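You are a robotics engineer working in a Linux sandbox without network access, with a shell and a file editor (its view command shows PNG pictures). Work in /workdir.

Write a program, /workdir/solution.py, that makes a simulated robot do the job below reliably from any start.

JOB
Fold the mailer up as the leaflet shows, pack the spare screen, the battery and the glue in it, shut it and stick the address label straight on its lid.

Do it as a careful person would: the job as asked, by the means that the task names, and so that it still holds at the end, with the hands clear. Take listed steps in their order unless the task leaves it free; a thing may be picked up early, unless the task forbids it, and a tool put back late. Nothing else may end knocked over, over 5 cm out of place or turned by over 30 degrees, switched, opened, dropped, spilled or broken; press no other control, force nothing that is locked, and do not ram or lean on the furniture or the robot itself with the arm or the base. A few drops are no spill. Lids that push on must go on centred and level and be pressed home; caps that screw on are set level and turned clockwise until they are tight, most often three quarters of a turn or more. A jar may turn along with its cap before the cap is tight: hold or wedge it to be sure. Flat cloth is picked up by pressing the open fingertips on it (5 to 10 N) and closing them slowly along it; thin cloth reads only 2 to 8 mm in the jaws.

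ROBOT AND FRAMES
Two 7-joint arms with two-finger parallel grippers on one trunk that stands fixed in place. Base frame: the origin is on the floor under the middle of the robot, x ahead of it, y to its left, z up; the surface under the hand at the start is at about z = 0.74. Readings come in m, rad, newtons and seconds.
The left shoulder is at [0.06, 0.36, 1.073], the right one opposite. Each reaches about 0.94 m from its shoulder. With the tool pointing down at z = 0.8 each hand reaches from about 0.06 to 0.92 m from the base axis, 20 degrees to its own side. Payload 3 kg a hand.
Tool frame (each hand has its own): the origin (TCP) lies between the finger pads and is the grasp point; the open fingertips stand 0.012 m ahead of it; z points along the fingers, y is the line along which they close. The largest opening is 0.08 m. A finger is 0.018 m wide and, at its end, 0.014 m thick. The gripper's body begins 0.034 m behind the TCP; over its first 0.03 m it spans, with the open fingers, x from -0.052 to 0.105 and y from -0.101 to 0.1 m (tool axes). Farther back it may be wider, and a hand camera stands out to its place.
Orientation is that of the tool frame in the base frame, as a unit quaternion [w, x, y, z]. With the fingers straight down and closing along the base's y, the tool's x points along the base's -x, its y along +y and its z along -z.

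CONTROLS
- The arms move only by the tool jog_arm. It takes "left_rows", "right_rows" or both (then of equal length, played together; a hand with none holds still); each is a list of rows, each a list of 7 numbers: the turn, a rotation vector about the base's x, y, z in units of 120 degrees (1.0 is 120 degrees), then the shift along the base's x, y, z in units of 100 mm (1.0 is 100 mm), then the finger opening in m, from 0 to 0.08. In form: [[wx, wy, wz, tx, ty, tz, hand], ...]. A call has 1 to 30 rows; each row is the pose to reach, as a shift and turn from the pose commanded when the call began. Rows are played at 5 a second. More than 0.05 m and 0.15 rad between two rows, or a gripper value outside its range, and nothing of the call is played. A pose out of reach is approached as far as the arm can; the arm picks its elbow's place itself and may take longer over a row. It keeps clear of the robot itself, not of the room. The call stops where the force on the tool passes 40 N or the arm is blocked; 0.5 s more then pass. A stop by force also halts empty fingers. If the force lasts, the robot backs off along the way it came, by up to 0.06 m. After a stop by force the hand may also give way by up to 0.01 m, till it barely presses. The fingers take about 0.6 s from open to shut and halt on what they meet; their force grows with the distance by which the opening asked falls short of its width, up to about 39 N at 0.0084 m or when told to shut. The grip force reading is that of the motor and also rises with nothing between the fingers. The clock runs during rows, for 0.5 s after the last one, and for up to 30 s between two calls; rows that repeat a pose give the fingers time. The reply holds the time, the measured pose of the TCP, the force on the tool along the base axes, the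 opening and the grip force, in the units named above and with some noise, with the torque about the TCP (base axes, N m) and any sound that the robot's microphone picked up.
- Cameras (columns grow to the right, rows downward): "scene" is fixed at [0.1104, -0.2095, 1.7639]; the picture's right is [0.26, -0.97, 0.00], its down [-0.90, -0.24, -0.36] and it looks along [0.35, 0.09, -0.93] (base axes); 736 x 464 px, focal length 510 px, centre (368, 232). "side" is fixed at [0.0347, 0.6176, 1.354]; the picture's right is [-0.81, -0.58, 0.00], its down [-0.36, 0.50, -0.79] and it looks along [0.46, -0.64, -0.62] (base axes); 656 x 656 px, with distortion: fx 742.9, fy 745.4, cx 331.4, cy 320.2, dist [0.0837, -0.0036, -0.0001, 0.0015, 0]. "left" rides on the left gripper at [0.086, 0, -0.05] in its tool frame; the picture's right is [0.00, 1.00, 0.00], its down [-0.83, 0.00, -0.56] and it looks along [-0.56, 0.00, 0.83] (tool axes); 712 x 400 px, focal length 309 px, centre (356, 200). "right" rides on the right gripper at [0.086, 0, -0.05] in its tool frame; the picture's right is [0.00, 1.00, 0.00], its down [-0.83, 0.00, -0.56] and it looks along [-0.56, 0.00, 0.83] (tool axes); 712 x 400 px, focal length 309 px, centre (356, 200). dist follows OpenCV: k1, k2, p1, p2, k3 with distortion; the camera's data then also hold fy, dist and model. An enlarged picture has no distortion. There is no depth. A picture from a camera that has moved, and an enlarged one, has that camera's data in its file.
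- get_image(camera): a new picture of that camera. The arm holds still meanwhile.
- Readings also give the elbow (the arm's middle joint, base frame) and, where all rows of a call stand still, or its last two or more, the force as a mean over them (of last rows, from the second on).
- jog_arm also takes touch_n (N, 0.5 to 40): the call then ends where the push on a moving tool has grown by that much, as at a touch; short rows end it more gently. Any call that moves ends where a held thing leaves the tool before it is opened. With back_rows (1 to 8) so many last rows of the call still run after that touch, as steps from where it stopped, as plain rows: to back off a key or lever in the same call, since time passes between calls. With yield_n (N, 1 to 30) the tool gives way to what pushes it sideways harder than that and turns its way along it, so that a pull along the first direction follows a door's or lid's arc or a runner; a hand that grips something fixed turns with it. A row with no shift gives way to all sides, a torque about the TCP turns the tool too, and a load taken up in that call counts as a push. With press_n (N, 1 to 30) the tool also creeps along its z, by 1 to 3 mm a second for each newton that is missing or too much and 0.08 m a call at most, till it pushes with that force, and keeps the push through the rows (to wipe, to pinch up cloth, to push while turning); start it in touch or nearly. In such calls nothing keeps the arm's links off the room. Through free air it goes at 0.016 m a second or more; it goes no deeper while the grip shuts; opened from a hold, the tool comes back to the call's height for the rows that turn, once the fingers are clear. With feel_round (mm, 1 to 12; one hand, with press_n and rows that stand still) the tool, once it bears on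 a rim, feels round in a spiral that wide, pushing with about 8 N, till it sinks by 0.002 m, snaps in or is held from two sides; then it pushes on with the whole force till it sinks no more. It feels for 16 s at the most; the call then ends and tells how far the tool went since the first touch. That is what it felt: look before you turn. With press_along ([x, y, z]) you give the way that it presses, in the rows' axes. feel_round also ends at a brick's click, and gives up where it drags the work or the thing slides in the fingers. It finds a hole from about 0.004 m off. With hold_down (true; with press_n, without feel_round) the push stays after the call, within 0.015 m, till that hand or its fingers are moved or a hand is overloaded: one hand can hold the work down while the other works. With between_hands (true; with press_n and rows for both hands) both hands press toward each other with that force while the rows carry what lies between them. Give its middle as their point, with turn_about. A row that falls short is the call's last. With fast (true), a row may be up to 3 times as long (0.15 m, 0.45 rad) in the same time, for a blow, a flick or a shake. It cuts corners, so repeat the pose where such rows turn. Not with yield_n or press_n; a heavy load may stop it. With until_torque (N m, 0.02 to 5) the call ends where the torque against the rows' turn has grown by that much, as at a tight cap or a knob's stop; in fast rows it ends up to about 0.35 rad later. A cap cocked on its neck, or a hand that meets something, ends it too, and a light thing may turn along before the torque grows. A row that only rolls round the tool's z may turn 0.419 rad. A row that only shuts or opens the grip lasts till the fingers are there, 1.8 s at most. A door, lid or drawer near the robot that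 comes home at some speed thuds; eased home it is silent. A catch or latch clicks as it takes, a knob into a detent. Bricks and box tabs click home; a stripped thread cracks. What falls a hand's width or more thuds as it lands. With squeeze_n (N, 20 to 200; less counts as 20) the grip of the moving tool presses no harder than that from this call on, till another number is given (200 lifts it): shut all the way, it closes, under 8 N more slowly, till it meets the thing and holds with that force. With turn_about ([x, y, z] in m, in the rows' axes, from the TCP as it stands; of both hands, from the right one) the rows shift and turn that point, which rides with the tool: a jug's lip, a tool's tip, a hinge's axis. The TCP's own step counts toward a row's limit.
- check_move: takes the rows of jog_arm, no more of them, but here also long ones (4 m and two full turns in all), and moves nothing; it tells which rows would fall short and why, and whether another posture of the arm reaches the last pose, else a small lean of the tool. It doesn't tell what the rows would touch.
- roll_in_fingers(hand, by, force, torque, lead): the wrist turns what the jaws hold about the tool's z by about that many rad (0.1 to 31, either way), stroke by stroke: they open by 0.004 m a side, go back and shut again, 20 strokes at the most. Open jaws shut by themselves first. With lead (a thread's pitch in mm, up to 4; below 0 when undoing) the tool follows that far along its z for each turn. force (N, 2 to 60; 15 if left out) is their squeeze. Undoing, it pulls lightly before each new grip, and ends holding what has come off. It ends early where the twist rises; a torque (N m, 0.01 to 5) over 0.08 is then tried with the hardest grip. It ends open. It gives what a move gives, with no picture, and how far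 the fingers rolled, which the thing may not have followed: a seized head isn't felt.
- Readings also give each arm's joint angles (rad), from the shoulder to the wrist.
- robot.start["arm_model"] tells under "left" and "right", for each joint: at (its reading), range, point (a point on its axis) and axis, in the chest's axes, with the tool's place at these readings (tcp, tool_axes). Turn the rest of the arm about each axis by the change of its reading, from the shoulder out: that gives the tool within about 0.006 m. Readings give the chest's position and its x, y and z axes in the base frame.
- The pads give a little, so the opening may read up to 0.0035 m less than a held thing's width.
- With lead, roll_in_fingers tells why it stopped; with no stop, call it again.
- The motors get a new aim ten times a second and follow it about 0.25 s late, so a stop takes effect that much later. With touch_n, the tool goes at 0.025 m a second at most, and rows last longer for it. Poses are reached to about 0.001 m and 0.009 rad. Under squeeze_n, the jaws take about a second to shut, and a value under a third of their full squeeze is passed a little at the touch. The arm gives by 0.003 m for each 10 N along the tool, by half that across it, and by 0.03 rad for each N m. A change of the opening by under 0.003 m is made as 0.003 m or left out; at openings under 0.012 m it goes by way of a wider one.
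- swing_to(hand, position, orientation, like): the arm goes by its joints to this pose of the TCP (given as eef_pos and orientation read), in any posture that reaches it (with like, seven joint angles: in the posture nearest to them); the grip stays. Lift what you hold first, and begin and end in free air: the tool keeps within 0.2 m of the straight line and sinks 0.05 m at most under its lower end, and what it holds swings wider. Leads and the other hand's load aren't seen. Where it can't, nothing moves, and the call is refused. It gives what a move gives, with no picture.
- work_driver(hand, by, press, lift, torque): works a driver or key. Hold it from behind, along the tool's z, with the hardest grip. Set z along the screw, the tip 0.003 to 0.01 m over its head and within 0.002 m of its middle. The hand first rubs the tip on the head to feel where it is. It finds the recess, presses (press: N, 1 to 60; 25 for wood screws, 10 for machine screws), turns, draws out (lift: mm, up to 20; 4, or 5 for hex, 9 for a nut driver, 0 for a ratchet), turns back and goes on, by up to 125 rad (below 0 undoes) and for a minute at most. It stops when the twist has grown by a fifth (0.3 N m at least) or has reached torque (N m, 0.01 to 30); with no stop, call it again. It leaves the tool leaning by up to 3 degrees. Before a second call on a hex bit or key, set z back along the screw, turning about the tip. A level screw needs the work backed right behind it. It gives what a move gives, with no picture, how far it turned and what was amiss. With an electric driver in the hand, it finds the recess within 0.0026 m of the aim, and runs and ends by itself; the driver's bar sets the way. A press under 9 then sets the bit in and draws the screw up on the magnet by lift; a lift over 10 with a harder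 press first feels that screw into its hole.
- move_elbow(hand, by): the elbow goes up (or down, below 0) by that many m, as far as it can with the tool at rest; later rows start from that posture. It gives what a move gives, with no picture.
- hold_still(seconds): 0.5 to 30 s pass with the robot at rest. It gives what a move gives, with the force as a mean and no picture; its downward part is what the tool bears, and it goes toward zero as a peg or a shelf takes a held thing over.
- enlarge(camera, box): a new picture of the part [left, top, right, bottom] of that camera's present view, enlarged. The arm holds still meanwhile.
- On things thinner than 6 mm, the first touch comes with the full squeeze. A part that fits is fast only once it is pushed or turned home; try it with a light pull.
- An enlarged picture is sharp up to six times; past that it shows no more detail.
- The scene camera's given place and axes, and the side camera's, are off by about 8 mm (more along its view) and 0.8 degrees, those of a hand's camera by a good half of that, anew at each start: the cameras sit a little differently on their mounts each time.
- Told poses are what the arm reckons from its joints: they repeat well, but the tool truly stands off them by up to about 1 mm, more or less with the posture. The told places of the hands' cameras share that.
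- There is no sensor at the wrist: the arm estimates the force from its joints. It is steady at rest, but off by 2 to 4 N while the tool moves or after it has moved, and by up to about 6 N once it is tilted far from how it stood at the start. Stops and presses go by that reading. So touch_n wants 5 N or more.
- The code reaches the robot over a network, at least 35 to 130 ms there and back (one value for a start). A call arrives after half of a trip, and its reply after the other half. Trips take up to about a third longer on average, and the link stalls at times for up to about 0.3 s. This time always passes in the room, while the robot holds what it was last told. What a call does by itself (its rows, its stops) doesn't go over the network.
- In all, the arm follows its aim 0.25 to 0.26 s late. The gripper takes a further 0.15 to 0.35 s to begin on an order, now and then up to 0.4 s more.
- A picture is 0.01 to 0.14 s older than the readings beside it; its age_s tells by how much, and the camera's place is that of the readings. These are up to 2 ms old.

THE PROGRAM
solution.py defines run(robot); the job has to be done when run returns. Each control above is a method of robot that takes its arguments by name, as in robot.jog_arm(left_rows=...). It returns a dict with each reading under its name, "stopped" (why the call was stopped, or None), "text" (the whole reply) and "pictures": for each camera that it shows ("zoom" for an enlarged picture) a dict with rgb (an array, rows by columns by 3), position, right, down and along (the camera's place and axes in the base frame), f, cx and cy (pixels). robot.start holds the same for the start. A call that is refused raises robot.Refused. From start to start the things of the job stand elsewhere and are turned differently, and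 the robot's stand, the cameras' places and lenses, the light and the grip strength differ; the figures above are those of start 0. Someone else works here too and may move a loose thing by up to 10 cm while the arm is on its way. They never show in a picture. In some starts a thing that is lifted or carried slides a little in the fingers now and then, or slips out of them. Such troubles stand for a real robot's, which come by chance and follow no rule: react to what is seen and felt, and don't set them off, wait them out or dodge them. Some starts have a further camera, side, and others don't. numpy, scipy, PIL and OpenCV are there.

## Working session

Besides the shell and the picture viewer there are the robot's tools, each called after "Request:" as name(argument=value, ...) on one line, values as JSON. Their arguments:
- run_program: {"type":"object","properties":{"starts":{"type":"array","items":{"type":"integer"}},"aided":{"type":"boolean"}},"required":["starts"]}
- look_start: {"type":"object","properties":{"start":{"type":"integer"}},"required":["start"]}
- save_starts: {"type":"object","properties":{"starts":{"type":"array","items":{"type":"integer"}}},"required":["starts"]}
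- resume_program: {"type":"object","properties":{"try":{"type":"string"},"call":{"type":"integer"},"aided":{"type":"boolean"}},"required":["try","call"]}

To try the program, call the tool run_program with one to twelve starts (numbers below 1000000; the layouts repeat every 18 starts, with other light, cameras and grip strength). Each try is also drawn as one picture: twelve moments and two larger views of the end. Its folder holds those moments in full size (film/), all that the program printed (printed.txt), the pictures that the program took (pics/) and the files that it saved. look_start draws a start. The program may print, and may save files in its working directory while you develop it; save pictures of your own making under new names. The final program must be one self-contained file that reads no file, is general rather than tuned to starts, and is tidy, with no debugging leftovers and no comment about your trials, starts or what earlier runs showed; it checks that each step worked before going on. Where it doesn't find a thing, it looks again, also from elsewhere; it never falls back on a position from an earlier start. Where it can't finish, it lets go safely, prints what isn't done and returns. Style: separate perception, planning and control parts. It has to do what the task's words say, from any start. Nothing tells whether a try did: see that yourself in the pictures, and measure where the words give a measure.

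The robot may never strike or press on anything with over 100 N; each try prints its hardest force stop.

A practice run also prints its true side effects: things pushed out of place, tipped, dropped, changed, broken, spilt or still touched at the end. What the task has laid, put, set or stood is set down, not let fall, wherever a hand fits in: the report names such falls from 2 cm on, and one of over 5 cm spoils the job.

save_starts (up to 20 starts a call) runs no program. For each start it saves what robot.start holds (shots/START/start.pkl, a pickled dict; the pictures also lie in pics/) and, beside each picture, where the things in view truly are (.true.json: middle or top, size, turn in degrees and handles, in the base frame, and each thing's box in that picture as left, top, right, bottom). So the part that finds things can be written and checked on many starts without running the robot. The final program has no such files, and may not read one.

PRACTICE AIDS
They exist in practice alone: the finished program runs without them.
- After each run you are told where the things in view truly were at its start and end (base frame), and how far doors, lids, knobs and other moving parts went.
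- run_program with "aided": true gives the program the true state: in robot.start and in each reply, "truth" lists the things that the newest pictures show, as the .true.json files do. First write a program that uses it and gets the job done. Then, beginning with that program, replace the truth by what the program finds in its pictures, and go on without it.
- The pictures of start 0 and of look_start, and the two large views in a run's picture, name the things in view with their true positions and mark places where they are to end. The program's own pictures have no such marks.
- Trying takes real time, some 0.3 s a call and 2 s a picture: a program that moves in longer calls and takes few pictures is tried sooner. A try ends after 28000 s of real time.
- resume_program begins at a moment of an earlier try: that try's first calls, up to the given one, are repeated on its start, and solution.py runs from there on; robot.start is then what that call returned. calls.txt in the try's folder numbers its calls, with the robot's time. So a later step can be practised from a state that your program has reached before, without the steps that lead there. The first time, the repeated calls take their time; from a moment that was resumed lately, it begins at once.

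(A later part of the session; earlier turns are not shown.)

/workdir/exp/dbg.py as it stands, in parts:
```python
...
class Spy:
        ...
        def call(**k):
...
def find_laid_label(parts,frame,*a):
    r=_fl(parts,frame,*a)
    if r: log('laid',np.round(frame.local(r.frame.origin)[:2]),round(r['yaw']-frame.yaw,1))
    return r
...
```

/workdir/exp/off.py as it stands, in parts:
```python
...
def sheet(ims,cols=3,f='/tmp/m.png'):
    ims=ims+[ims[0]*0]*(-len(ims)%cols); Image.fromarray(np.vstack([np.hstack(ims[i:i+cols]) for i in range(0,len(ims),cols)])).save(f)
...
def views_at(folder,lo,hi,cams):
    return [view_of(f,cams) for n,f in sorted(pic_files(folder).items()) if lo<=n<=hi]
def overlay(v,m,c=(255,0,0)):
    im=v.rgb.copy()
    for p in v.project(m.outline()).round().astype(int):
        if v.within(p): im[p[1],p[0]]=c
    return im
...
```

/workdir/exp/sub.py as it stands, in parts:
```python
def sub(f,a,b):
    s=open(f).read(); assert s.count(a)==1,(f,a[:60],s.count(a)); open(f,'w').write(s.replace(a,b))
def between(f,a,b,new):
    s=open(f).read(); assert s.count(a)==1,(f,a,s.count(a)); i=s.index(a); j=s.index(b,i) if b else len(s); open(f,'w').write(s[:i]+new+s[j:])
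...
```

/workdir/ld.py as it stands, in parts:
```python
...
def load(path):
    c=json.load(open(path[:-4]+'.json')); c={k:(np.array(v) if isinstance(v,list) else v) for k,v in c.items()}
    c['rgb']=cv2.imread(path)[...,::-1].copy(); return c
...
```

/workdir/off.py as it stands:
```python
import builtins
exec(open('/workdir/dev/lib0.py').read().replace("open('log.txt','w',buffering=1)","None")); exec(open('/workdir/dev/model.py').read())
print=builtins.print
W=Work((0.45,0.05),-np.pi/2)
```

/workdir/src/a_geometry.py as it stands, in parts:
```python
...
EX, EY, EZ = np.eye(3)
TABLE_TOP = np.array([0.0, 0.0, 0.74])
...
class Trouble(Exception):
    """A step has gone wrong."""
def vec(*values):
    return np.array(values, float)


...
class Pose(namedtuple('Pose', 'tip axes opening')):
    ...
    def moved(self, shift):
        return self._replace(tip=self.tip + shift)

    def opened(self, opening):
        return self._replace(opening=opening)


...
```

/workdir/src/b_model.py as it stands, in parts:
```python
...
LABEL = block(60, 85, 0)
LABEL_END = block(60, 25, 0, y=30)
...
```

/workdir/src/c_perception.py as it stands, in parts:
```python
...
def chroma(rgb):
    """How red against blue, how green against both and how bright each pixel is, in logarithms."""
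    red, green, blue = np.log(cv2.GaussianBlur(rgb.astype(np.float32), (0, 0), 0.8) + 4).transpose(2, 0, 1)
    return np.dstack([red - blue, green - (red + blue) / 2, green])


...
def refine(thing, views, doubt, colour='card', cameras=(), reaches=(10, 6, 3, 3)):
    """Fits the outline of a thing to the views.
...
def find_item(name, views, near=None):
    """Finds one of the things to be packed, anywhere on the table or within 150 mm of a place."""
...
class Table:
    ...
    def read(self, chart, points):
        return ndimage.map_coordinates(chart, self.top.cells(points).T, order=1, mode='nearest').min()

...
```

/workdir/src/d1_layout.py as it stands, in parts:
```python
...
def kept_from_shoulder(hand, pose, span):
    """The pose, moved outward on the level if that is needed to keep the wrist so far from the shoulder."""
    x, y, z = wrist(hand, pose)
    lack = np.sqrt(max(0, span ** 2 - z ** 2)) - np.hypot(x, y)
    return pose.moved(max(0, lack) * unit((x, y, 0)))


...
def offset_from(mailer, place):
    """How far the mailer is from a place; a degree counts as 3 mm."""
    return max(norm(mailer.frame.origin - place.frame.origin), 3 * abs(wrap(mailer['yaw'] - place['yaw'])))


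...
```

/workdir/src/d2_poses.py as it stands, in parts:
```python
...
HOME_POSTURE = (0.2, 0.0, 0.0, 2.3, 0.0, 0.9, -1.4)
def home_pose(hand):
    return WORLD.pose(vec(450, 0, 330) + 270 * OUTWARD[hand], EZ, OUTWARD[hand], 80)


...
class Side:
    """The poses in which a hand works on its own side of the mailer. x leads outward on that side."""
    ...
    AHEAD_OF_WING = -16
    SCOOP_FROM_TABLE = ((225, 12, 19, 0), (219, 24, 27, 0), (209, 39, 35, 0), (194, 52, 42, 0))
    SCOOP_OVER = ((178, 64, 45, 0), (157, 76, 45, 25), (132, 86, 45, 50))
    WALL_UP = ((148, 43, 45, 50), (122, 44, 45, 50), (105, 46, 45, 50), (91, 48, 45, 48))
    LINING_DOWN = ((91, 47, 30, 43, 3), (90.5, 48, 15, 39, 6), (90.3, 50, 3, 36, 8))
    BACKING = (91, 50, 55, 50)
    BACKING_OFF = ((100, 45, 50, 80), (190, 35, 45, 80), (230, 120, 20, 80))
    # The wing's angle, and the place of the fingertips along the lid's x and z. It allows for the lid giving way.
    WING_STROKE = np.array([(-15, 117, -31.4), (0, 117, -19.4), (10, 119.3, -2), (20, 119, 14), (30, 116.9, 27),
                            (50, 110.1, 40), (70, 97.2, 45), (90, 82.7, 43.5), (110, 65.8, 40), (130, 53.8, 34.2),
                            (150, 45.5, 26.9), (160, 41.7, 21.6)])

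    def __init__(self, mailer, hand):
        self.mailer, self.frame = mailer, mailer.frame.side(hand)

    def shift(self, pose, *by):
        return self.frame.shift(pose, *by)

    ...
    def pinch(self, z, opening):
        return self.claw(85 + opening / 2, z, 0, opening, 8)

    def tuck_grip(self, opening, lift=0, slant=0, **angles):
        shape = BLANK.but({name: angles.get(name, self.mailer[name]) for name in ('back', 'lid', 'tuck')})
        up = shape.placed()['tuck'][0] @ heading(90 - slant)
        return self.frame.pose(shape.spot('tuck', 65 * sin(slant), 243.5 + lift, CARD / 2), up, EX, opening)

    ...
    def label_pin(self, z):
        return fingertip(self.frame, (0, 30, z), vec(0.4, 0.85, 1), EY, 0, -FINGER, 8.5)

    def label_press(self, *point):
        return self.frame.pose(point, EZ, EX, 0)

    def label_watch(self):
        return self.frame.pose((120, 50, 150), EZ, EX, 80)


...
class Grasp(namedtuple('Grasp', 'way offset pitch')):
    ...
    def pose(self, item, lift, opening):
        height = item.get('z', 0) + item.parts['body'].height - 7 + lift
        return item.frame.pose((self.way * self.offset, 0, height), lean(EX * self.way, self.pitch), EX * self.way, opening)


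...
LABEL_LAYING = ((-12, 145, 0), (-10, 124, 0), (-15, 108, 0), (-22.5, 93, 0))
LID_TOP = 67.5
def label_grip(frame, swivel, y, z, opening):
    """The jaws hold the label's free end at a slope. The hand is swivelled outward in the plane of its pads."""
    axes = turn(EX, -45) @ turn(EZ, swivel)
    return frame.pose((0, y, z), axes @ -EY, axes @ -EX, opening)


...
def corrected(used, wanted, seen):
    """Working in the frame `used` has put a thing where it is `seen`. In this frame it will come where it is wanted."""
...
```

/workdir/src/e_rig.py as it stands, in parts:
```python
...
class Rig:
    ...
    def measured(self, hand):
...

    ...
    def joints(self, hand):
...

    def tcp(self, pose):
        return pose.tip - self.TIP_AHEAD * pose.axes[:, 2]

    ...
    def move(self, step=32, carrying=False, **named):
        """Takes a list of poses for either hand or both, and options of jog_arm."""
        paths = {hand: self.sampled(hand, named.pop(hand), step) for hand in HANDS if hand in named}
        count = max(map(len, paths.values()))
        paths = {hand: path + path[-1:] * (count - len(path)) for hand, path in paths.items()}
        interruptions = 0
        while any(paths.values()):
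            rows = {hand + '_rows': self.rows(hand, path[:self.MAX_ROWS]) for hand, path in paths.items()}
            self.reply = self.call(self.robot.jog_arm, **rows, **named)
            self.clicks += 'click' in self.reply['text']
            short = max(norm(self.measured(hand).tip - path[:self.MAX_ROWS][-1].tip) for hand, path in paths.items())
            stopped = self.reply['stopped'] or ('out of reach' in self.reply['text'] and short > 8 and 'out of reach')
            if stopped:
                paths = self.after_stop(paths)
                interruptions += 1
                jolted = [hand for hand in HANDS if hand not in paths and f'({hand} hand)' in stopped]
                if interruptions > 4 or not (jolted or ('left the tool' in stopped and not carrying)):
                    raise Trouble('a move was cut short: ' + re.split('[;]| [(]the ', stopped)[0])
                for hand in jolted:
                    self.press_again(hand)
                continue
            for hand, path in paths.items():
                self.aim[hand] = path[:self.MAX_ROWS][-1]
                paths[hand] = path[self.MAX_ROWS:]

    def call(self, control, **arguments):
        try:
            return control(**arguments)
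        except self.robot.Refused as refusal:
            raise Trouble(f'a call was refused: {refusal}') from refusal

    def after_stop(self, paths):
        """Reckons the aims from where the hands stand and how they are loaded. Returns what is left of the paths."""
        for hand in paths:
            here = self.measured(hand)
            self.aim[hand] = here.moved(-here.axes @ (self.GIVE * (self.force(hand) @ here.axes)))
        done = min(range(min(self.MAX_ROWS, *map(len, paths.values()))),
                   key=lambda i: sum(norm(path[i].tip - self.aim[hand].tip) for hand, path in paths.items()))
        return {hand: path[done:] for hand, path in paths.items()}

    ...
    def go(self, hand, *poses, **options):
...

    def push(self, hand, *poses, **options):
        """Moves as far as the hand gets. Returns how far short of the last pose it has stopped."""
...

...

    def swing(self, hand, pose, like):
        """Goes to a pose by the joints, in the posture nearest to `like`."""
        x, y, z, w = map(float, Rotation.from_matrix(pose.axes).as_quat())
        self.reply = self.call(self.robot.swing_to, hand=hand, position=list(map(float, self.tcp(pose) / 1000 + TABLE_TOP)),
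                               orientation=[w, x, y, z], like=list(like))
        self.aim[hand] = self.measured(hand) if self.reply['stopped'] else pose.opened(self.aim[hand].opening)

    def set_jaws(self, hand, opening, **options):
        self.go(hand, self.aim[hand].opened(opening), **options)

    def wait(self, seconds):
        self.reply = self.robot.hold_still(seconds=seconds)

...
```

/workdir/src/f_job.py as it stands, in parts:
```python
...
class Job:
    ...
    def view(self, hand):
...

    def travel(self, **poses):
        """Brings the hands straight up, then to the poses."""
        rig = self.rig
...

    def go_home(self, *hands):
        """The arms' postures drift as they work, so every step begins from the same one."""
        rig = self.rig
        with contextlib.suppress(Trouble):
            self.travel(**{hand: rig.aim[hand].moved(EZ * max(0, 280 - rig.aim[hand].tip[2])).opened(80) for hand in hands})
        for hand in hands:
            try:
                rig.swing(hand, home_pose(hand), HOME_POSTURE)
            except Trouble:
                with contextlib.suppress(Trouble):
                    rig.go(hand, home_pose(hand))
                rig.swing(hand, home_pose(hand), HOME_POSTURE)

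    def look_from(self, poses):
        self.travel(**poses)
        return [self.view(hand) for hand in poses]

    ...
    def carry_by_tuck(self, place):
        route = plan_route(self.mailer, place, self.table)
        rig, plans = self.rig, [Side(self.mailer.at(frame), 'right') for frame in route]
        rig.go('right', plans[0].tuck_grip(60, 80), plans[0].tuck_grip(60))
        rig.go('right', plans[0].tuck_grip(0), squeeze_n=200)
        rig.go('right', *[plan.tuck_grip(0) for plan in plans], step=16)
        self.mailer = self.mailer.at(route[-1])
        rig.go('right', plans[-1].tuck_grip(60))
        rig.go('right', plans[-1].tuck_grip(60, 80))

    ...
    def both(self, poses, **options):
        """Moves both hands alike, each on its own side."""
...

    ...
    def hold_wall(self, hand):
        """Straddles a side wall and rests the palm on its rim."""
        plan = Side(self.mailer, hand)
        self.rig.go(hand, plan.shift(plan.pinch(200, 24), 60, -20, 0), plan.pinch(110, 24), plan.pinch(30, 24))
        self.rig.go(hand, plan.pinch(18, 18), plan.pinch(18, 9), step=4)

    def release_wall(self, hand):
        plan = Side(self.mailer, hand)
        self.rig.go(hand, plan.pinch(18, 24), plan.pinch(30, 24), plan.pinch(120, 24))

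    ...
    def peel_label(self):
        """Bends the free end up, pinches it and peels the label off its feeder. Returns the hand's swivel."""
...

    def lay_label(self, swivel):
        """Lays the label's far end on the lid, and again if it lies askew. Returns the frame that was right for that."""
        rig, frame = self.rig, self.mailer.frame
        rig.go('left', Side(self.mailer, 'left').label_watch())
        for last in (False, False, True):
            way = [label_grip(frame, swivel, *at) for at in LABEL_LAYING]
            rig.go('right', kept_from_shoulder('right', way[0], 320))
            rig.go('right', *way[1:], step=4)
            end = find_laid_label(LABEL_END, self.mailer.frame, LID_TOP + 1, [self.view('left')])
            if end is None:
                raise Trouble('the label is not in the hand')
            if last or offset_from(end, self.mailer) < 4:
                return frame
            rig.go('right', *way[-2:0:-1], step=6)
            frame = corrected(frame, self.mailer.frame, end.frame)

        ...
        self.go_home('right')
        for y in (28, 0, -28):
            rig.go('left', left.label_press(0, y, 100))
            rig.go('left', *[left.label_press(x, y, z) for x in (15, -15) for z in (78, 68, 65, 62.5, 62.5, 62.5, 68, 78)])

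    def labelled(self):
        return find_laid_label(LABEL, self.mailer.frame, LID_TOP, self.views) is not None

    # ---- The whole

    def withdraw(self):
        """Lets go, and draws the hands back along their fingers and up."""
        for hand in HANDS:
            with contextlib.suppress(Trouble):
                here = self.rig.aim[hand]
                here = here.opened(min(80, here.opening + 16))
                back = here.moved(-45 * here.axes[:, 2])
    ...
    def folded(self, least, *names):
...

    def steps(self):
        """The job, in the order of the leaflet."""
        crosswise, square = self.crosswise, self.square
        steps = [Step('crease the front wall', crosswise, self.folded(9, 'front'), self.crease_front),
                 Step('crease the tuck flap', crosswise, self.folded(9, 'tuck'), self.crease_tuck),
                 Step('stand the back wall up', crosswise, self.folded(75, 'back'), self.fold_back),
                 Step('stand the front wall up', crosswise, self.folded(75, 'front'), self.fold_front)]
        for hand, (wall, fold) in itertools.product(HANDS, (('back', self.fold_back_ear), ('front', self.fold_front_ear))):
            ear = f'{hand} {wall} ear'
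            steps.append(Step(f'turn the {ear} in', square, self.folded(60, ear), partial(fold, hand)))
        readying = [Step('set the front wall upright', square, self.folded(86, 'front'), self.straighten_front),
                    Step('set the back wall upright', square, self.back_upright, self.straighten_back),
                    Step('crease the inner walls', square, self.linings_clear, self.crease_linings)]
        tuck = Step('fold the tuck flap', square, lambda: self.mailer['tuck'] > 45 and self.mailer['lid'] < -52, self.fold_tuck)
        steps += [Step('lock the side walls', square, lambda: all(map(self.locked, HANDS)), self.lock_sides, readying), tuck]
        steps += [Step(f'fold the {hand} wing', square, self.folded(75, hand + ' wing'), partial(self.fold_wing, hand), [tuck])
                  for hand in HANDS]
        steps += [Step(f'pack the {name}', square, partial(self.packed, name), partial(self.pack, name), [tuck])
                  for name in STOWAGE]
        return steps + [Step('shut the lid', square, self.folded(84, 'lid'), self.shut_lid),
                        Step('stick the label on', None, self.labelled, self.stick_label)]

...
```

```bash
cd /workdir; cat exp/dbg.py exp/off.py exp/sub.py res.sh brief.sh last.sh mk.sh
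```

```text
# ---------------- development only
import builtins, pickle, time, sys
np.set_printoptions(precision=0, suppress=True, linewidth=200)
_log=open('log.txt','w',buffering=1)
def log(*a): builtins.print(*a,file=_log)
_NAMES={'front wall':'front','back wall':'back','lid':'lid','tuck flap':'tuck'}
for _s in HANDS:
    for _a,_b in (('front ear','front ear'),('back ear','back ear'),('outer wall','wall'),('wall top','rim'),('inner wall','lining'),('lid wing','wing')): _NAMES[f'{_s} {_a}']=f'{_s} {_b}'
def short(n): return {'front':'F','back':'B','lid':'LID','tuck':'T'}.get(n) or n[0].upper()+{'front ear':'fe','back ear':'be','wall':'ow','rim':'top','lining':'iw','wing':'wing'}[n.split(' ',1)[1]]
def arm_balls(model,q,side):
    R=np.eye(3); t=np.zeros(3); P=[]; Ax=[]
    for p,a,d in zip(np.array(model['point']),np.array(model['axis']),np.array(q)-model['at']):
        P.append(R@p+t); Ax.append(R@a); Rj=turn(a,np.degrees(d)); t=t+R@(p-Rj@p); R=R@Rj
    tcp=R@np.array(model['tcp'])+t; up=unit(P[6]-tcp); w=P[5]; f=Ax[4]*np.sign(Ax[4]@(P[3]-w)); s=-Ax[5]*side
    caps={'elbow':(P[3]-Ax[3]*0.06,P[3]+Ax[3]*0.06,0.06),'fore':(w+f*0.36,w+f*0.2,0.06),'blade':(w+f*0.2+s*0.06,w+s*0.085,0.042),'l6':(w+s*0.05,w-s*0.0,0.055),'l7':(tcp+up*0.11,tcp+up*0.25,0.047)}
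    out={k:(np.linspace(a,b,9),r) for k,(a,b,r) in caps.items()}
    y=R@np.array(model['tool_axes'])[1]; out['hand']=(np.linspace(tcp+up*0.07-y*0.075,tcp+up*0.07+y*0.075,9),0.03)
    return out
class Spy:
    """counts calls, keeps the newest truth, notes forces, joint limits and the gap between the arms"""
    def __init__(s,robot,n=0):
        s.robot=robot; s.start=robot.start; s.Refused=robot.Refused; s.n=n; s.T={}; s.fresh={}; s.fmax=0; s.gap=(999,''); s.lim=(9,''); s.last=robot.start
        s.arms=robot.start.get('arm_model') or pickle.load(open('/workdir/shots/0/start.pkl','rb'))['arm_model']
    def __getattr__(s,name):
        def call(**k):
            r=getattr(s.robot,name)(**k); s.n+=1
            for t in r.get('truth',[]): s.T[t['name']]=t; s.fresh[t['name']]=s.n
            if r.get('stopped'): log(f'  #{s.n} STOP',r['stopped'][:130])
            if name!='check_move' and 'out of reach' in r['text']: log(f'  #{s.n}',[l[:200] for l in r['text'].split('\n') if 'reach' in l])
            for l in r['text'].split('\n'):
                if 'heard' in l: log(f'  #{s.n}',l[:80])
            if 'left_eef_pos' in r:
                s.last=r; s.fmax=max(s.fmax,*[norm(r[h+'_contact_force']) for h in HANDS])
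                a,b=(arm_balls(s.arms[h],r[h+'_joint angles'],g) for h,g in (('left',1),('right',-1)))
                s.gap=min(s.gap,*[(round(1000*(np.linalg.norm(A[:,None]-B,axis=2).min()-ra-rb)),f'{i}/{j}#{s.n}') for i,(A,ra) in a.items() for j,(B,rb) in b.items()])
                for h in HANDS:
                    q=np.array(r[h+'_joint angles']); lo,hi=np.array(s.arms[h]['range']).T; m=np.minimum(q-lo,hi-q); s.lim=min(s.lim,(round(float(m.min()),2),f'{h[0]}q{m.argmin()+1}#{s.n}'))
            if TRACE and name in('jog_arm','hold_still'): log(f'    #{s.n}',*[f'{h[0]}F{np.array(r[h+"_contact_force"])}o{r[h+"_opening"]*1000:.0f}' for h in HANDS],s.angles(s.n))
            return r
        return call
    def true(s,since): return {_NAMES[n[7:]]:t['now'] for n,t in s.T.items() if 'now' in t and s.fresh[n]>=since}
    def angles(s,since): return ' '.join(f'{short(k)}={v:.0f}' for k,v in s.true(since).items() if abs(v)>1.5)
TRACE=False
_look=Job.look; _track=track; _shares=[]
def track(*a,**k):
    r=_track(*a,**k); _shares.append(0 if r is None else filling(r,a[1],'card')); return r
def look(self,*a,**k):
    choices=list(self.unsure); unsure={n for o in choices for d in o for n in d}; before=self.mailer; _look(self,*a,**k); spy=self.rig.robot; m=self.mailer; T=spy.true(spy.n-8); t=spy.T.get('mailer')
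    s=f"#{spy.n} look {m['x']:.0f},{m['y']:.0f},{wrap(m['yaw']):.0f} s{_shares[-1]:.2f}"
    if t and spy.fresh['mailer']>=spy.n-8: s+=f" err {m['x']-t['centre'][0]*1000:.0f},{m['y']-t['centre'][1]*1000:.0f},{wrap(m['yaw']-t['yaw']):.0f}"+(f" tilt{t['tilt']}" if t['tilt'] else '')
    s+=' '+' '.join(f'{short(k)}={m[k]:.0f}'+(f'({T[k]:.0f})' if k in T else '') for k in PANELS if k in m and (k in unsure or (k in T and abs(T[k]-m[k])>5)))
    s+=f' |F{spy.fmax:.0f}'+(f' gap{spy.gap}' if spy.gap[0]<30 else '')+(f' lim{spy.lim}' if spy.lim[0]<0.15 else ''); spy.fmax=0; spy.gap=(999,''); spy.lim=(9,'')
    if m['tuck']>45 and m['lid']<0 and m['left wing']>60: s+=' in '+','.join('%.2f'%filling(Thing(block(*ITEM_SIZES[n]),dict(z=STOWAGE[n].floor)).at(m.frame),self.views,ITEM_COLOURS[n]) for n in STOWAGE)
    log(s); self.saved[spy.n]=pickle.dumps({k:v for k,v in self.__dict__.items() if k in('mailer','label','crosswise','square','items','cameras')})
    open(f'state{spy.n}.pkl','wb').write(self.saved[spy.n]); pickle.dump((before,choices,T,t),open(f'truth{spy.n}.pkl','wb'))
Job.look=look; Job.saved={}
def _announce(name):
    f=getattr(Job,name)
    def g(self,*a,**k):
        log(f'#{self.rig.robot.n} {name}',*[x for x in a if isinstance(x,(str,int))]); return f(self,*a,**k)
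    setattr(Job,name,g)
for _n in list(Job.__dict__):
    if _n.split('_')[0] in('crease','straighten','raise','carry','fold','lock','set','bend','pack','shut','stick','press','peel','withdraw') and _n not in('carry','press_rim'): _announce(_n)
_survey=Job.survey
def survey(self):
    _survey(self); T=self.rig.robot.T
    e=lambda b,n,p: vec(b['x']-T[n]['centre'][0]*1000,b['y']-T[n]['centre'][1]*1000,wrap(b['yaw']-T[n]['yaw'],p)) if n in T else ''
    log('survey',e(self.mailer,'mailer',360),*[e(i,n,180) for n,i in self.items.items()],e(self.label,'address label',360),'places',*[(p['x'],p['y'],round(self.table.room(p.outline()))) for p in (self.crosswise,self.square)])
    pickle.dump({k:v for k,v in self.__dict__.items() if k in('mailer','label','crosswise','square','items','cameras')},open(f'state{self.rig.robot.n}.pkl','wb'))
    t=self.table; np.savez_compressed('table.npz',free=t.free.astype('f2'),inward=t.inward.astype('f2'))
Job.survey=survey
_locate=Job.locate
def locate(self,name):
    d=_locate(self,name); spy=self.rig.robot; t=spy.T.get(name); i=self.items[name]
    e=vec(i['x']-t['centre'][0]*1000,i['y']-t['centre'][1]*1000,wrap(i['yaw']-t['yaw'],180)) if t else vec(0,0,0)
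    if d>12 or abs(e).max()>3.5: log(f'located #{spy.n} {name} moved {d:.0f} err',e)
    return d
Job.locate=locate
import types
_m=sys.modules.setdefault('jobmod',types.ModuleType('jobmod'))
for _c in (Thing,Part,Camera): _c.__module__='jobmod'; setattr(_m,_c.__name__,_c)
_run=run
def run(robot): guarded(lambda: _run(Spy(robot)))
RESUME=None
def resumed(robot,folder,n):
    import glob
    folder=glob.glob(f'/workdir/runs/{folder}')[0]
    job=Job(Spy(robot,n)); job.__dict__.update(pickle.load(open(f'{folder}/state{n}.pkl','rb')))
    t=job.table=Table.__new__(Table); t.top=TopView([]); d=np.load(f'{folder}/table.npz'); t.free,t.inward=d['free'].astype(float),d['inward'].astype(float)
    np.savez_compressed('table.npz',**d)
    return job
def tell(job,tag=''):
    rig=job.rig; spy=rig.robot; f=job.mailer.frame; t=spy.T['mailer']
    log(f'#{spy.n}',tag,*[f'{h[0]}e{f.local(rig.measured(h).tip)-f.local(rig.aim[h].tip)}F{f.axes.T@rig.force(h)}o{rig.measured(h).opening:.1f}g{rig.reply[h+"_gripper_force"]:.0f}' for h in HANDS if norm(rig.force(h))>5.5],
        f"box{f.local(np.array(t['centre'])*1000-(0,0,740))}y{wrap(t['yaw']-f.yaw):.0f}t{t['tilt']}",spy.angles(spy.n),f'gap{spy.gap}' if spy.gap[0]<40 else ''); spy.gap=(999,'')
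def go_on(job,first):
    S=job.steps(); job.look()
    for s in S[[i for i,s in enumerate(S) if first in s.name][0]:]: job.achieve(s)
    log('ALL DONE')
_fl=find_laid_label
def find_laid_label(parts,frame,*a):
    r=_fl(parts,frame,*a)
    if r: log('laid',np.round(frame.local(r.frame.origin)[:2]),round(r['yaw']-frame.yaw,1))
    return r
def guarded(f):
    try: f()
    except Trouble as e: log('TROUBLE',e)
def traced(job):
    move=job.rig.move
    def m(*a,**k):
        try: return move(*a,**k)
        finally: tell(job,' '.join(f'{h[0]}{job.mailer.frame.side(h).local(k[h][-1].tip)}' for h in HANDS if h in k))
    job.rig.move=m
def q(rig,tag=''): log(tag,*[f"{h[0]}{np.round(np.array(rig.joints(h))*100)}" for h in HANDS])
def probe(job,hand='left'):
    rig=job.rig; f=job.mailer.frame.side(hand); p=rig.aim[hand]
    Rig.move(rig,**{hand:[p.moved(EZ*max(0,120-p.tip[2])),f.pose((30,-90,110),vec(0.2,-0.3,1),-EY,30)]}); tell(job,'probe')
def qtraced(job,*hands):
    move=job.rig.move
    def m(*a,**k):
        try: return move(*a,**k)
        finally: log(f'#{job.rig.robot.n}',*[f"{h[0]}{job.mailer.frame.side(h).local(k[h][-1].tip)}q{np.round(np.array(job.rig.joints(h))*100)}".replace('.','') for h in hands if h in k])
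    job.rig.move=m
_plh=Job.press_lining_home
def plh(self,hand):
    _plh(self,hand); T=self.rig.robot.true(self.rig.robot.n); log('rim %s/%s'%tuple(round(T.get(f'{hand} {p}',-1)) for p in('rim','lining')))
Job.press_lining_home=plh
def ears(job):
    """F and B from the ears' true middles"""
    spy=job.rig.robot; t=spy.T['mailer']; f=Frame(t['centre'][0]*1000,t['centre'][1]*1000,t['yaw']); out=''
    for w,s in (('front',-1),('back',1)):
        P=[f.local(np.array(spy.T[n]['centre'])*1000-(0,0,740)) for h in HANDS if spy.fresh.get(n:=f'mailer {h} {w} ear',0)>=spy.n]
        if P: p=np.mean(P,axis=0); out+=f' {w[0].upper()}~{np.degrees(np.arctan2(p[2]-1.5,s*p[1]-49))-35.4:.0f}'
    return out
def stepwise(job,**k):
    """every pose of a move in a call of its own"""
    move=job.rig.move
    def m(**k):
        P={h:k.pop(h) for h in HANDS if h in k}
        for i in range(max(map(len,P.values()))):
            try: move(**{h:[p[min(i,len(p)-1)]] for h,p in P.items()},**k)
            finally: tell(job,' '.join(f'{h[0]}{job.mailer.frame.side(h).local(p[min(i,len(p)-1)].tip)}' for h,p in P.items())+ears(job))
    job.rig.move=m
def label_traced(job):
    move=job.rig.move
    def m(*a,**k):
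        try: return move(*a,**k)
        finally:
            rig=job.rig; spy=rig.robot; t=spy.T.get('address label'); f=job.label.frame if rig.aim['right'].tip[1]<-200 else job.mailer.frame
            log(f'#{spy.n}',*[f"{h[0]}{f.local(rig.measured(h).tip)}o{rig.measured(h).opening:.1f}F{f.axes.T@rig.force(h)}" for h in HANDS if h in k],
                t and spy.fresh['address label']==spy.n and f"label {np.round(f.local(np.array(t['centre'])*1000-(0,0,740)),1).tolist()} y{wrap(t['yaw']-f.yaw):.0f} t{t['tilt']}",f'gap{spy.gap}' if spy.gap[0]<40 else ''); spy.gap=(999,'')
    job.rig.move=m
exec(open('/workdir/lds.py').read())
import json
from PIL import Image
def pic(path):
    d=json.load(open(path[:-3]+'json')); d['rgb']=np.array(Image.open(path).convert('RGB')); return d
def load_table(f):
    t=Table.__new__(Table); t.top=TopView([]); d=np.load(f); t.free,t.inward=d['free'].astype(float),d['inward'].astype(float); return t
def from_pics(folder,k):
    cams={h:Camera() for h in HANDS}; views=[]
    for f in sorted(glob.glob(folder+'/pics/*.png'))[:12]:
        n,h=os.path.basename(f)[:-4].split('_')
        if h in HANDS and 0<int(n)<=7:
            p=pic(f); A=np.c_[p['right'],p['down'],p['along']]@np.linalg.inv(np.c_[(0,1,0),(-.83,0,-.56),(-.56,0,.83)])
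            tip=(np.array(p['position'])-TABLE_TOP)*1000-A@vec(86,0,-62); views.append(View(p,cams[h],Pose(tip,A,80)))
    m=find_blank(views); m,_=refine(m,views,dict(x=20,y=20,yaw=5)); items={n:find_item(n,views) for n in ITEM_SIZES}; label=find_label(views)
    t=Table(views,[m,*items.values()],Thing(FEEDER,label))
    os.makedirs(f'/workdir/lay/{k}',exist_ok=True); np.savez_compressed(f'/workdir/lay/{k}/table.npz',free=t.free.astype('f2'),inward=t.inward.astype('f2'))
    pickle.dump(dict(mailer=m,items=items,label=label),open(f'/workdir/lay/{k}/state.pkl','wb'))
def layout(k):
    s=pickle.load(open(f'/workdir/lay/{k}/state.pkl','rb')); s['table']=load_table(f'/workdir/lay/{k}/table.npz'); return types.SimpleNamespace(**s)
def layouts(): return sorted(int(k) for k in os.listdir('/workdir/lay'))
def draw(t,things,tag=''):
    im=np.full(t.free.shape+(3,),(90,120,170),np.uint8); im[t.inward<0]=40; im[t.free<0]=(230,230,230)
    for th,c in things:
        if isinstance(th,np.ndarray): im[th]=(im[th]*0.6+np.array(c)*0.4); continue
        for p in t.top.cells(th.outline()).round().astype(int):
            if 0<=p[0]<im.shape[0] and 0<=p[1]<im.shape[1]: im[p[0],p[1]]=c
    im=np.ascontiguousarray(im[20:290,60:540][::-1,::-1]); cv2.putText(im,str(tag),(5,20),0,0.7,(255,255,0),2); return im
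def sheet(ims,cols=3,f='/tmp/m.png'):
    ims=ims+[ims[0]*0]*(-len(ims)%cols); Image.fromarray(np.vstack([np.hstack(ims[i:i+cols]) for i in range(0,len(ims),cols)])).save(f)
def pic_files(folder):
    calls=[int(l.split()[0]) for l in open(folder+'/calls.txt') if 'get_image' in l]
    fs=[f for f in sorted(glob.glob(folder+'/pics/*.png'),key=lambda f:int(os.path.basename(f).split('_')[0])) if not os.path.basename(f).startswith('000')]
    return dict(zip(calls[::-1],fs[::-1]))
def view_of(f,cams):
    h=os.path.basename(f)[:-4].split('_')[1]
    p=pic(f); A=np.c_[p['right'],p['down'],p['along']]@np.linalg.inv(np.c_[(0,1,0),(-.83,0,-.56),(-.56,0,.83)])
    tip=(np.array(p['position'])-TABLE_TOP)*1000-A@vec(86,0,-62); return View(p,cams[h],Pose(tip,A,80))
def views_at(folder,lo,hi,cams):
    return [view_of(f,cams) for n,f in sorted(pic_files(folder).items()) if lo<=n<=hi]
def overlay(v,m,c=(255,0,0)):
    im=v.rgb.copy()
    for p in v.project(m.outline()).round().astype(int):
        if v.within(p): im[p[1],p[0]]=c
    return im
def case(folder,n):
    st=pickle.load(open(f'{folder}/state{n}.pkl','rb')); before,choices,T,t=pickle.load(open(f'{folder}/truth{n}.pkl','rb'))
    return st,before,choices,T,t
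def sub(f,a,b):
    s=open(f).read(); assert s.count(a)==1,(f,a[:60],s.count(a)); open(f,'w').write(s.replace(a,b))
def between(f,a,b,new):
    s=open(f).read(); assert s.count(a)==1,(f,a,s.count(a)); i=s.index(a); j=s.index(b,i) if b else len(s); open(f,'w').write(s[:i]+new+s[j:])
J='/workdir/src/f_job.py'; P='/workdir/src/c_perception.py'; L='/workdir/src/d1_layout.py'; Q='/workdir/src/d2_poses.py'; R='/workdir/src/e_rig.py'; M='/workdir/src/b_model.py'; G='/workdir/src/a_geometry.py'; D='/workdir/exp/dbg.py'
#!/bin/bash
# res.sh folder n 'python statements'
cd /workdir; cat > exp/r1.py <<EOT
def main(robot):
    job=resumed(robot,'$1',$2); rig=job.rig
    ${3:-go_on(job,"crease the front")}
def run(robot): guarded(lambda: main(robot))
EOT
./mk.sh exp/dbg.py exp/r1.py
#!/bin/bash
# compact logs of the newest batch
N=$(ls -d /workdir/runs/* | tail -1 | sed 's/_start.*//')
for R in /workdir/runs/${1:-$(basename $N)}_start*; do echo "== $(basename $R)"; python3 /workdir/exp/brief.py $R; done
#!/bin/bash
N=$(ls -d /workdir/runs/* | tail -1 | sed 's/_start.*//')
for R in ${N}_start*; do echo $R; cat $R/log.txt 2>/dev/null | sed "s/\. / /g; s/\.\]/]/g; s/  */ /g"; tail -${1:-8} $R/printed.txt; tail -1 $R/calls.txt | cut -c1-80; done
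#!/bin/bash
cd /workdir; cat src/*.py "$@" > solution.py; python3 -m py_compile solution.py
```

```bash
cd /workdir; tail -22 runs/161_start3/log.txt | cut -c1-200; ls runs | tail -12; cat exp/brief.py
```

```text
#480 pack spare screen
located #484 spare screen moved 0 err [-5. -1.  0.]
located #486 spare screen moved 1 err [-6. -1.  0.]
#506 look 486,23,-89 s0.76 err 0,1,-0 Rbe=98(89) |F4 in 0.67,0.00,0.02
#506 pack battery
located #510 battery moved 6 err [-4. -0.  0.]
located #512 battery moved 9 err [-13.  -1.   0.]
#532 look 485,23,-89 s0.77 err 0,0,0  |F4 in 0.14,0.57,0.05
#532 pack glue
located #536 glue moved 1 err [-5.  0.  0.]
located #538 glue moved 1 err [-6. -0.  0.]
#558 look 486,23,-89 s0.75 err 1,-0,0 Rbe=98(89) |F3 in 0.11,0.14,0.63
#558 shut_lid
#581 look 486,25,-89 s0.92 err -0,0,0 LID=87(92) T=89(88) Rbe=98(89) |F16
#581 stick_label
#581 peel_label
laid [-5.  8.] 0.3
laid [-0.  0.] 0.2
  #612 STOP stopped in row 4 (left hand): the force on the tool passed its limit at 40 N (the readings are from after the stop); the commanded
#612 withdraw
#624 look 473,25,-89 s0.73 err 0,1,-0 Rbe=98(89) |F16 lim(0.0, 'rq5#601')
laid [ 3. 15.] 0.2
160_start2
161_start10
161_start3
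161_start4
161_start6
161_start7
161_start8
162_start6
163_start6
164_start3
165_start3
166_start7
import sys,re
R=sys.argv[1]; out=[]; steps=[]
for l in open(R+'/log.txt'):
    l=l.strip()
    m=re.match(r'#(\d+) (\w+)(.*)',l)
    if m and m[2]=='look':
        F=int(re.search(r'\|F(\d+)',l)[1]); e=re.search(r'err (\S+)',l); s=float(re.search(r' s(\d\.\d+)',l)[1])
        bad=F>36 or ' in ' in l or 'gap' in l or 'tilt' in l or s<0.66 or (e and max(abs(int(v)) for v in e[1].split(','))>2) or any(abs(int(a)-int(b))>9 for a,b in re.findall(r'=(-?\d+)\((-?\d+)\)',l))
        out.append('\n'+l+'\n' if bad else f'@{m[1]}')
    elif m and m[2]=='STOP':
        if 'left the tool' in l: out.append('~')
        else: out.append('[STOP'+m[1]+re.sub(r'stopped in |the force on the tool | hand','',m[3])[:28]+']')
    elif m and m[2]=='heard': out.append('('+l.split(': ')[1][:5]+')')
    elif m and m[2] not in('fold','raise_sides','press_wall_down'): out.append(''.join(w[:2] for w in m[2].split('_'))+''.join('.'+w[0] for w in m[3].split()))
    elif not m: out.append('\n'+l+'\n')
print(re.sub(r'\s*\n\s*','\n',' '.join(out)).strip())
print(open(R+"/printed.txt").read().strip().split("\n")[-1][:100])
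```

```bash
cd /workdir; cat > /tmp/e1.py <<'EOT'
exec(open('/workdir/exp/sub.py').read())
between(J,"    def lay_label(self, swivel):","    # ---- The whole",'''    def watch_lid(self):
        """The label may drag the mailer along, so the left hand keeps an eye on both."""
        views = [self.view('left')]
        self.mailer = refine(self.mailer, views, dict(x=15, y=15, yaw=4), reaches=(14, 8, 4, 3))[0]
        return views

    def lay_label(self, swivel):
        """Lays the label's far end on the lid, and again if it lies askew. Returns the frame that was right for that."""
        rig, frame, landing = self.rig, self.mailer.frame, self.mailer.frame
        rig.go('left', Side(self.mailer, 'left').label_watch())
        for last in (False, False, False, True):
            self.watch_lid()
            frame = corrected(frame, self.mailer.frame, landing)
            way = [label_grip(frame, swivel, *at) for at in LABEL_LAYING]
            rig.go('right', kept_from_shoulder('right', way[0], 320))
            rig.go('right', *way[1:], step=4)
            views = self.watch_lid()
            end = find_laid_label(LABEL_END, self.mailer.frame, LID_TOP + 1, views)
            if end is None:
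                raise Trouble('the label is not in the hand')
            if last or offset_from(end, self.mailer) < 4:
                return frame
            rig.go('right', *way[-2:0:-1], step=6)
            landing = end.frame

    def stick_label(self):
        """The left hand presses the label's far end on while the right one lets go, and then presses all of it on."""
        swivel = self.peel_label()
        frame = self.lay_label(swivel)
        rig, left = self.rig, Side(self.mailer, 'left')
        rig.go('left', left.shift(left.label_pin(130), 60, 50, 0), left.shift(left.label_pin(90), 0, 15, 0), left.label_pin(76))
        rig.push('left', left.label_pin(62), step=3)
        rig.go('right', *[label_grip(frame, swivel, -22.5, 93, 8)] * 3)
        rig.go('right', label_grip(frame, swivel, -50, 93, 8), step=3)
        rig.go('right', frame.shift(label_grip(frame, swivel, -50, 110, 8), 130, 0, 0))
        rig.go('left', left.label_pin(76), left.shift(left.label_pin(110), 0, 10, 0))
        self.go_home('right')
        for y in (28, 0, -28):
            rig.go('left', left.label_press(0, y, 100))
            for x in (15, -15):
                rig.push('left', *[left.label_press(x, y, z) for z in (78, 68, 65, 62.5, 62.5, 62.5, 68, 78)])

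    def labelled(self):
        label = find_laid_label(LABEL, self.mailer.frame, LID_TOP, self.views)
        if label is not None and offset_from(label, self.mailer) > 12:
            raise Trouble('the label has stuck askew')
        return label is not None

''')
sub(J,"self.folded(84, 'lid')","self.folded(82, 'lid')")
sub(J,"self.rig.go(hand, plan.pinch(18, 18), plan.pinch(18, 9), step=4)","self.rig.go(hand, plan.pinch(16.5, 18), plan.pinch(16.5, 9), step=4)")
sub(J,"self.rig.go(hand, plan.pinch(18, 24), plan.pinch(30, 24), plan.pinch(120, 24))","self.rig.go(hand, plan.pinch(16.5, 24), plan.pinch(30, 24), plan.pinch(120, 24))")
sub(Q,"""(20, 119, 14), (30, 116.9, 27),
                            (50, 110.1, 40), (70, 97.2, 45), (90, 82.7, 43.5), (110, 65.8, 40),""","""(20, 119, 16), (30, 116.9, 31),
                            (50, 110.1, 46), (70, 97.2, 51), (90, 82.7, 48), (110, 65.8, 42),""")
sub(J,"""        rig.go('right', plans[0].tuck_grip(60, 80), plans[0].tuck_grip(60))
""","""        self.travel(left=home_pose('left').moved(150 * EY))
        rig.go('right', plans[0].tuck_grip(60, 80), plans[0].tuck_grip(60))
""")
between(J,"        for hand in hands:\n            try:\n                rig.swing(","    def look_from",'''        astray = [hand for hand in hands if not rig.swing(hand, home_pose(hand), HOME_POSTURE)]
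        for hand in astray[::-1] + astray:
            rig.push(hand, home_pose(hand))
            rig.swing(hand, home_pose(hand), HOME_POSTURE)

''')
between(R,"    def swing(self","    def set_jaws",'''    def swing(self, hand, pose, like):
        """Goes to a pose by the joints, in the posture nearest to `like`. Returns whether it has got there."""
        x, y, z, w = map(float, Rotation.from_matrix(pose.axes).as_quat())
        try:
            self.reply = self.robot.swing_to(hand=hand, position=list(map(float, self.tcp(pose) / 1000 + TABLE_TOP)),
                                             orientation=[w, x, y, z], like=list(like))
        except self.robot.Refused:
            return False
        self.aim[hand] = self.measured(hand) if self.reply['stopped'] else pose.opened(self.aim[hand].opening)
        return not self.reply['stopped']

''')
between(R,"    def call(self, control","    def after_stop",'''    def jog(self, **arguments):
        try:
            self.reply = self.robot.jog_arm(**arguments)
        except self.robot.Refused as refusal:
            raise Trouble(f'a move was refused: {refusal}') from refusal

''')
sub(R,"self.reply = self.call(self.robot.jog_arm, **rows, **named)","self.jog(**rows, **named)")
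EOT
python3 /tmp/e1.py; grep -n "joints\b\|\.joints(" src/*.py; cat lds.py; tail -30 runs/161_start10/log.txt | cut -c1-220
```

```text
src/e_rig.py:28:    def joints(self, hand):
src/e_rig.py:111:        """Goes to a pose by the joints, in the posture nearest to `like`. Returns whether it has got there."""
import sys,os,pickle,glob,types
cwd=os.getcwd(); os.chdir('/tmp/w')
src=''.join(open(f).read() for f in sorted(glob.glob('/workdir/src/*.py')))+open('/workdir/exp/dbg.py').read()
exec(compile(src,'all','exec'),globals()); os.chdir(cwd)
located #32 glue moved 17 err [ 2.  7. -5.]
located #34 glue moved 22 err [3. 0. 2.]
located #40 glue moved 30 err [ 4. -7. 11.]
located #44 glue moved 32 err [ 1.  3. -0.]
located #48 glue moved 20 err [ 1.  9. -7.]
located #50 glue moved 23 err [3. 1. 1.]
#60 set_down glue
#67 set_aside spare screen
#77 set_down spare screen
#94 look 457,1,-151 s0.97 err 2,-0,-0  |F3
#94 carry_by_corners
#119 look 433,18,-108 s0.97 err 1,-1,0  |F2
#119 carry_by_corners
#140 look 435,15,-73 s0.97 err 1,-1,1  |F2
#140 carry_by_corners
#173 look 487,24,-2 s0.97 err 2,-1,0  |F3
#173 crease_front
#189 look 487,19,-2 s0.97 err 2,-1,0 F=19(18) |F20
#189 crease_tuck
#205 look 487,18,-2 s0.97 err 2,-1,0 F=19(18) T=12(13) |F24 lim(0.08, 'lq7#194')
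#205 fold_back
#209 press_wall_down left back
#225 look 487,16,-2 s0.96 err 2,-1,1 B=90(91) LID=5(4) Lbe=-19(-20) Rbe=-21(-20) |F28
#225 fold_front
#228 press_wall_down right front
#244 look 488,18,-2 s0.94 err 2,-1,0 F=88(89) Lfe=-1(-15) Rfe=-2(-15) |F26
#244 carry_by_tuck
  #249 ['right hand out of reach, approached as far as the arm can: row 2 (row 2: the arm would meet the other arm; short by 0.004 m and 0.0 rad)']
#249 withdraw
#253 withdraw
```

```bash
cd /workdir; python3 - <<'EOT'
exec(open('/workdir/exp/sub.py').read())
between(R,"    def joints(self, hand):","    def tcp(",'')
sub(D,"TRACE=False\n","TRACE=False\nRig.joints=lambda s,h: list(s.reply[h+'_joint angles'])\n")
EOT
cat > /tmp/t1.py <<'EOT'
exec(open('/workdir/exp/off.py').read())
F='/workdir/runs/161_start10'
st=pickle.load(open(sorted(glob.glob(F+'/state*.pkl'),key=lambda f:int(f.split('state')[-1][:-4]))[0],'rb'))
cams=st['cameras']; ims=[]
for n in (32,34,40):
    v=views_at(F,n,n,cams)[0]
    it=find_item('glue',[v],vec(692,268,0)); print(n,it and {k:round(float(x),1) for k,x in it.items()})
    m=np.zeros_like(v.rgb); m[v.masks['table']]=(0,0,160); m[v.masks['white']]=255; m[v.masks['card']]=(150,100,40); m[v.masks['dark']]=(0,120,0); m[v.masks['orange']]=(255,120,0); m[v.masks['blue']]=(0,200,255)
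    ims+=[overlay(v,it),m]
sheet(ims,2)
EOT
python3 /tmp/t1.py
```

```text
32 {'x': 693.5, 'y': 274.9, 'yaw': -1.8}
34 {'x': 695.3, 'y': 268.2, 'yaw': 5.4}
40 {'x': 695.7, 'y': 261.5, 'yaw': 13.8}
```

View /tmp/m.png

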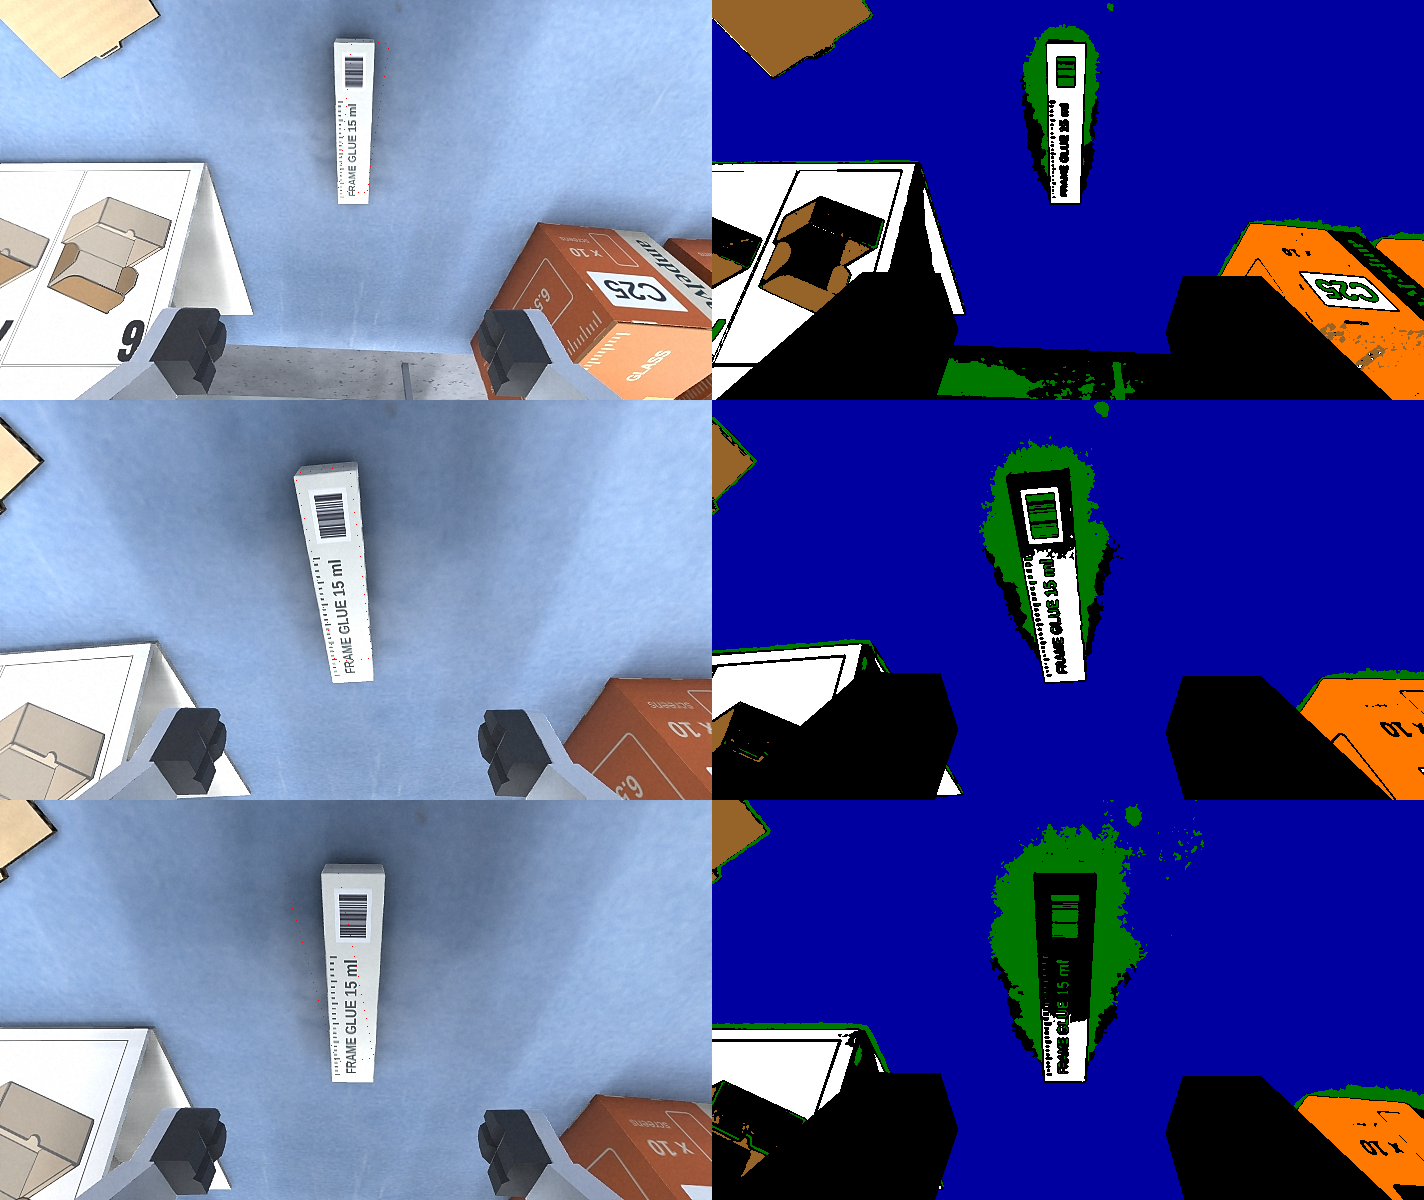

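```bash
cd /workdir; cat > /tmp/t2.py <<'EOT'
exec(open('/workdir/exp/off.py').read())
np.set_printoptions(precision=2)
F='/workdir/runs/161_start10'
st=pickle.load(open(sorted(glob.glob(F+'/state*.pkl'),key=lambda f:int(f.split('state')[-1][:-4]))[0],'rb'))
cams=st['cameras']
v=views_at(F,40,40,cams)[0]; c=chroma(v.rgb)-cams['left'].table_colour; print(cams['left'].table_colour)
for y in (100,150,220,270):
    print(y,[(x,tuple(np.round(c[y,x,[0,2]],2).tolist())) for x in (280,300,315,326,333,375,388,400)])
EOT
python3 /tmp/t2.py; ls runs | grep -E "^1(5[0-9]|6[0-9])" | tr '\n' ' '; du -sh runs; df -h /workdir | tail -1
```

```text
[-0.36 -0.02  5.27]
100 [(280, (-0.029999999329447746, -0.5199999809265137)), (300, (-0.03999999910593033, -0.7200000286102295)), (315, (-0.05000000074505806, -0.9100000262260437)), (326, (0.33000001311302185, 0.09000000357627869)), (333, (0.3100000023841858, 0.10000000149011612)), (375, (0.3199999928474426, 0.05999999865889549)), (388, (-0.03999999910593033, -0.8799999952316284)), (400, (-0.05000000074505806, -0.6600000262260437))]
150 [(280, (0.019999999552965164, -0.3700000047683716)), (300, (0.05999999865889549, -0.49000000953674316)), (315, (0.05999999865889549, -0.6200000047683716)), (326, (0.3100000023841858, 0.03999999910593033)), (333, (0.3199999928474426, 0.10000000149011612)), (375, (0.3199999928474426, 0.11999999731779099)), (388, (0.029999999329447746, -0.6600000262260437)), (400, (0.029999999329447746, -0.46000000834465027))]
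220 [(280, (-0.0, -0.18000000715255737)), (300, (0.029999999329447746, -0.3100000023841858)), (315, (0.05999999865889549, -0.4000000059604645)), (326, (0.09000000357627869, -0.5299999713897705)), (333, (0.33000001311302185, 0.17000000178813934)), (375, (0.3199999928474426, 0.18000000715255737)), (388, (0.05999999865889549, -0.3499999940395355)), (400, (0.05000000074505806, -0.2800000011920929))]
270 [(280, (-0.029999999329447746, -0.20000000298023224)), (300, (0.0, -0.18000000715255737)), (315, (-0.009999999776482582, -0.20000000298023224)), (326, (0.029999999329447746, -0.20000000298023224)), (333, (0.3499999940395355, 0.27000001072883606)), (375, (0.05999999865889549, -0.23999999463558197)), (388, (0.009999999776482582, -0.15000000596046448)), (400, (-0.019999999552965164, -0.18000000715255737))]
150_start5 151_start5 152_start5 153_start2 154_start5 155_start2 156_start8 157_start8 158_start0 158_start1 158_start2 158_start8 159_start8 160_start2 161_start10 161_start3 161_start4 161_start6 161_start7 161_start8 162_start6 163_start6 164_start3 165_start3 166_start7 2.4G	runs
/dev/vda        252G  3.9G   78G   5% /
```

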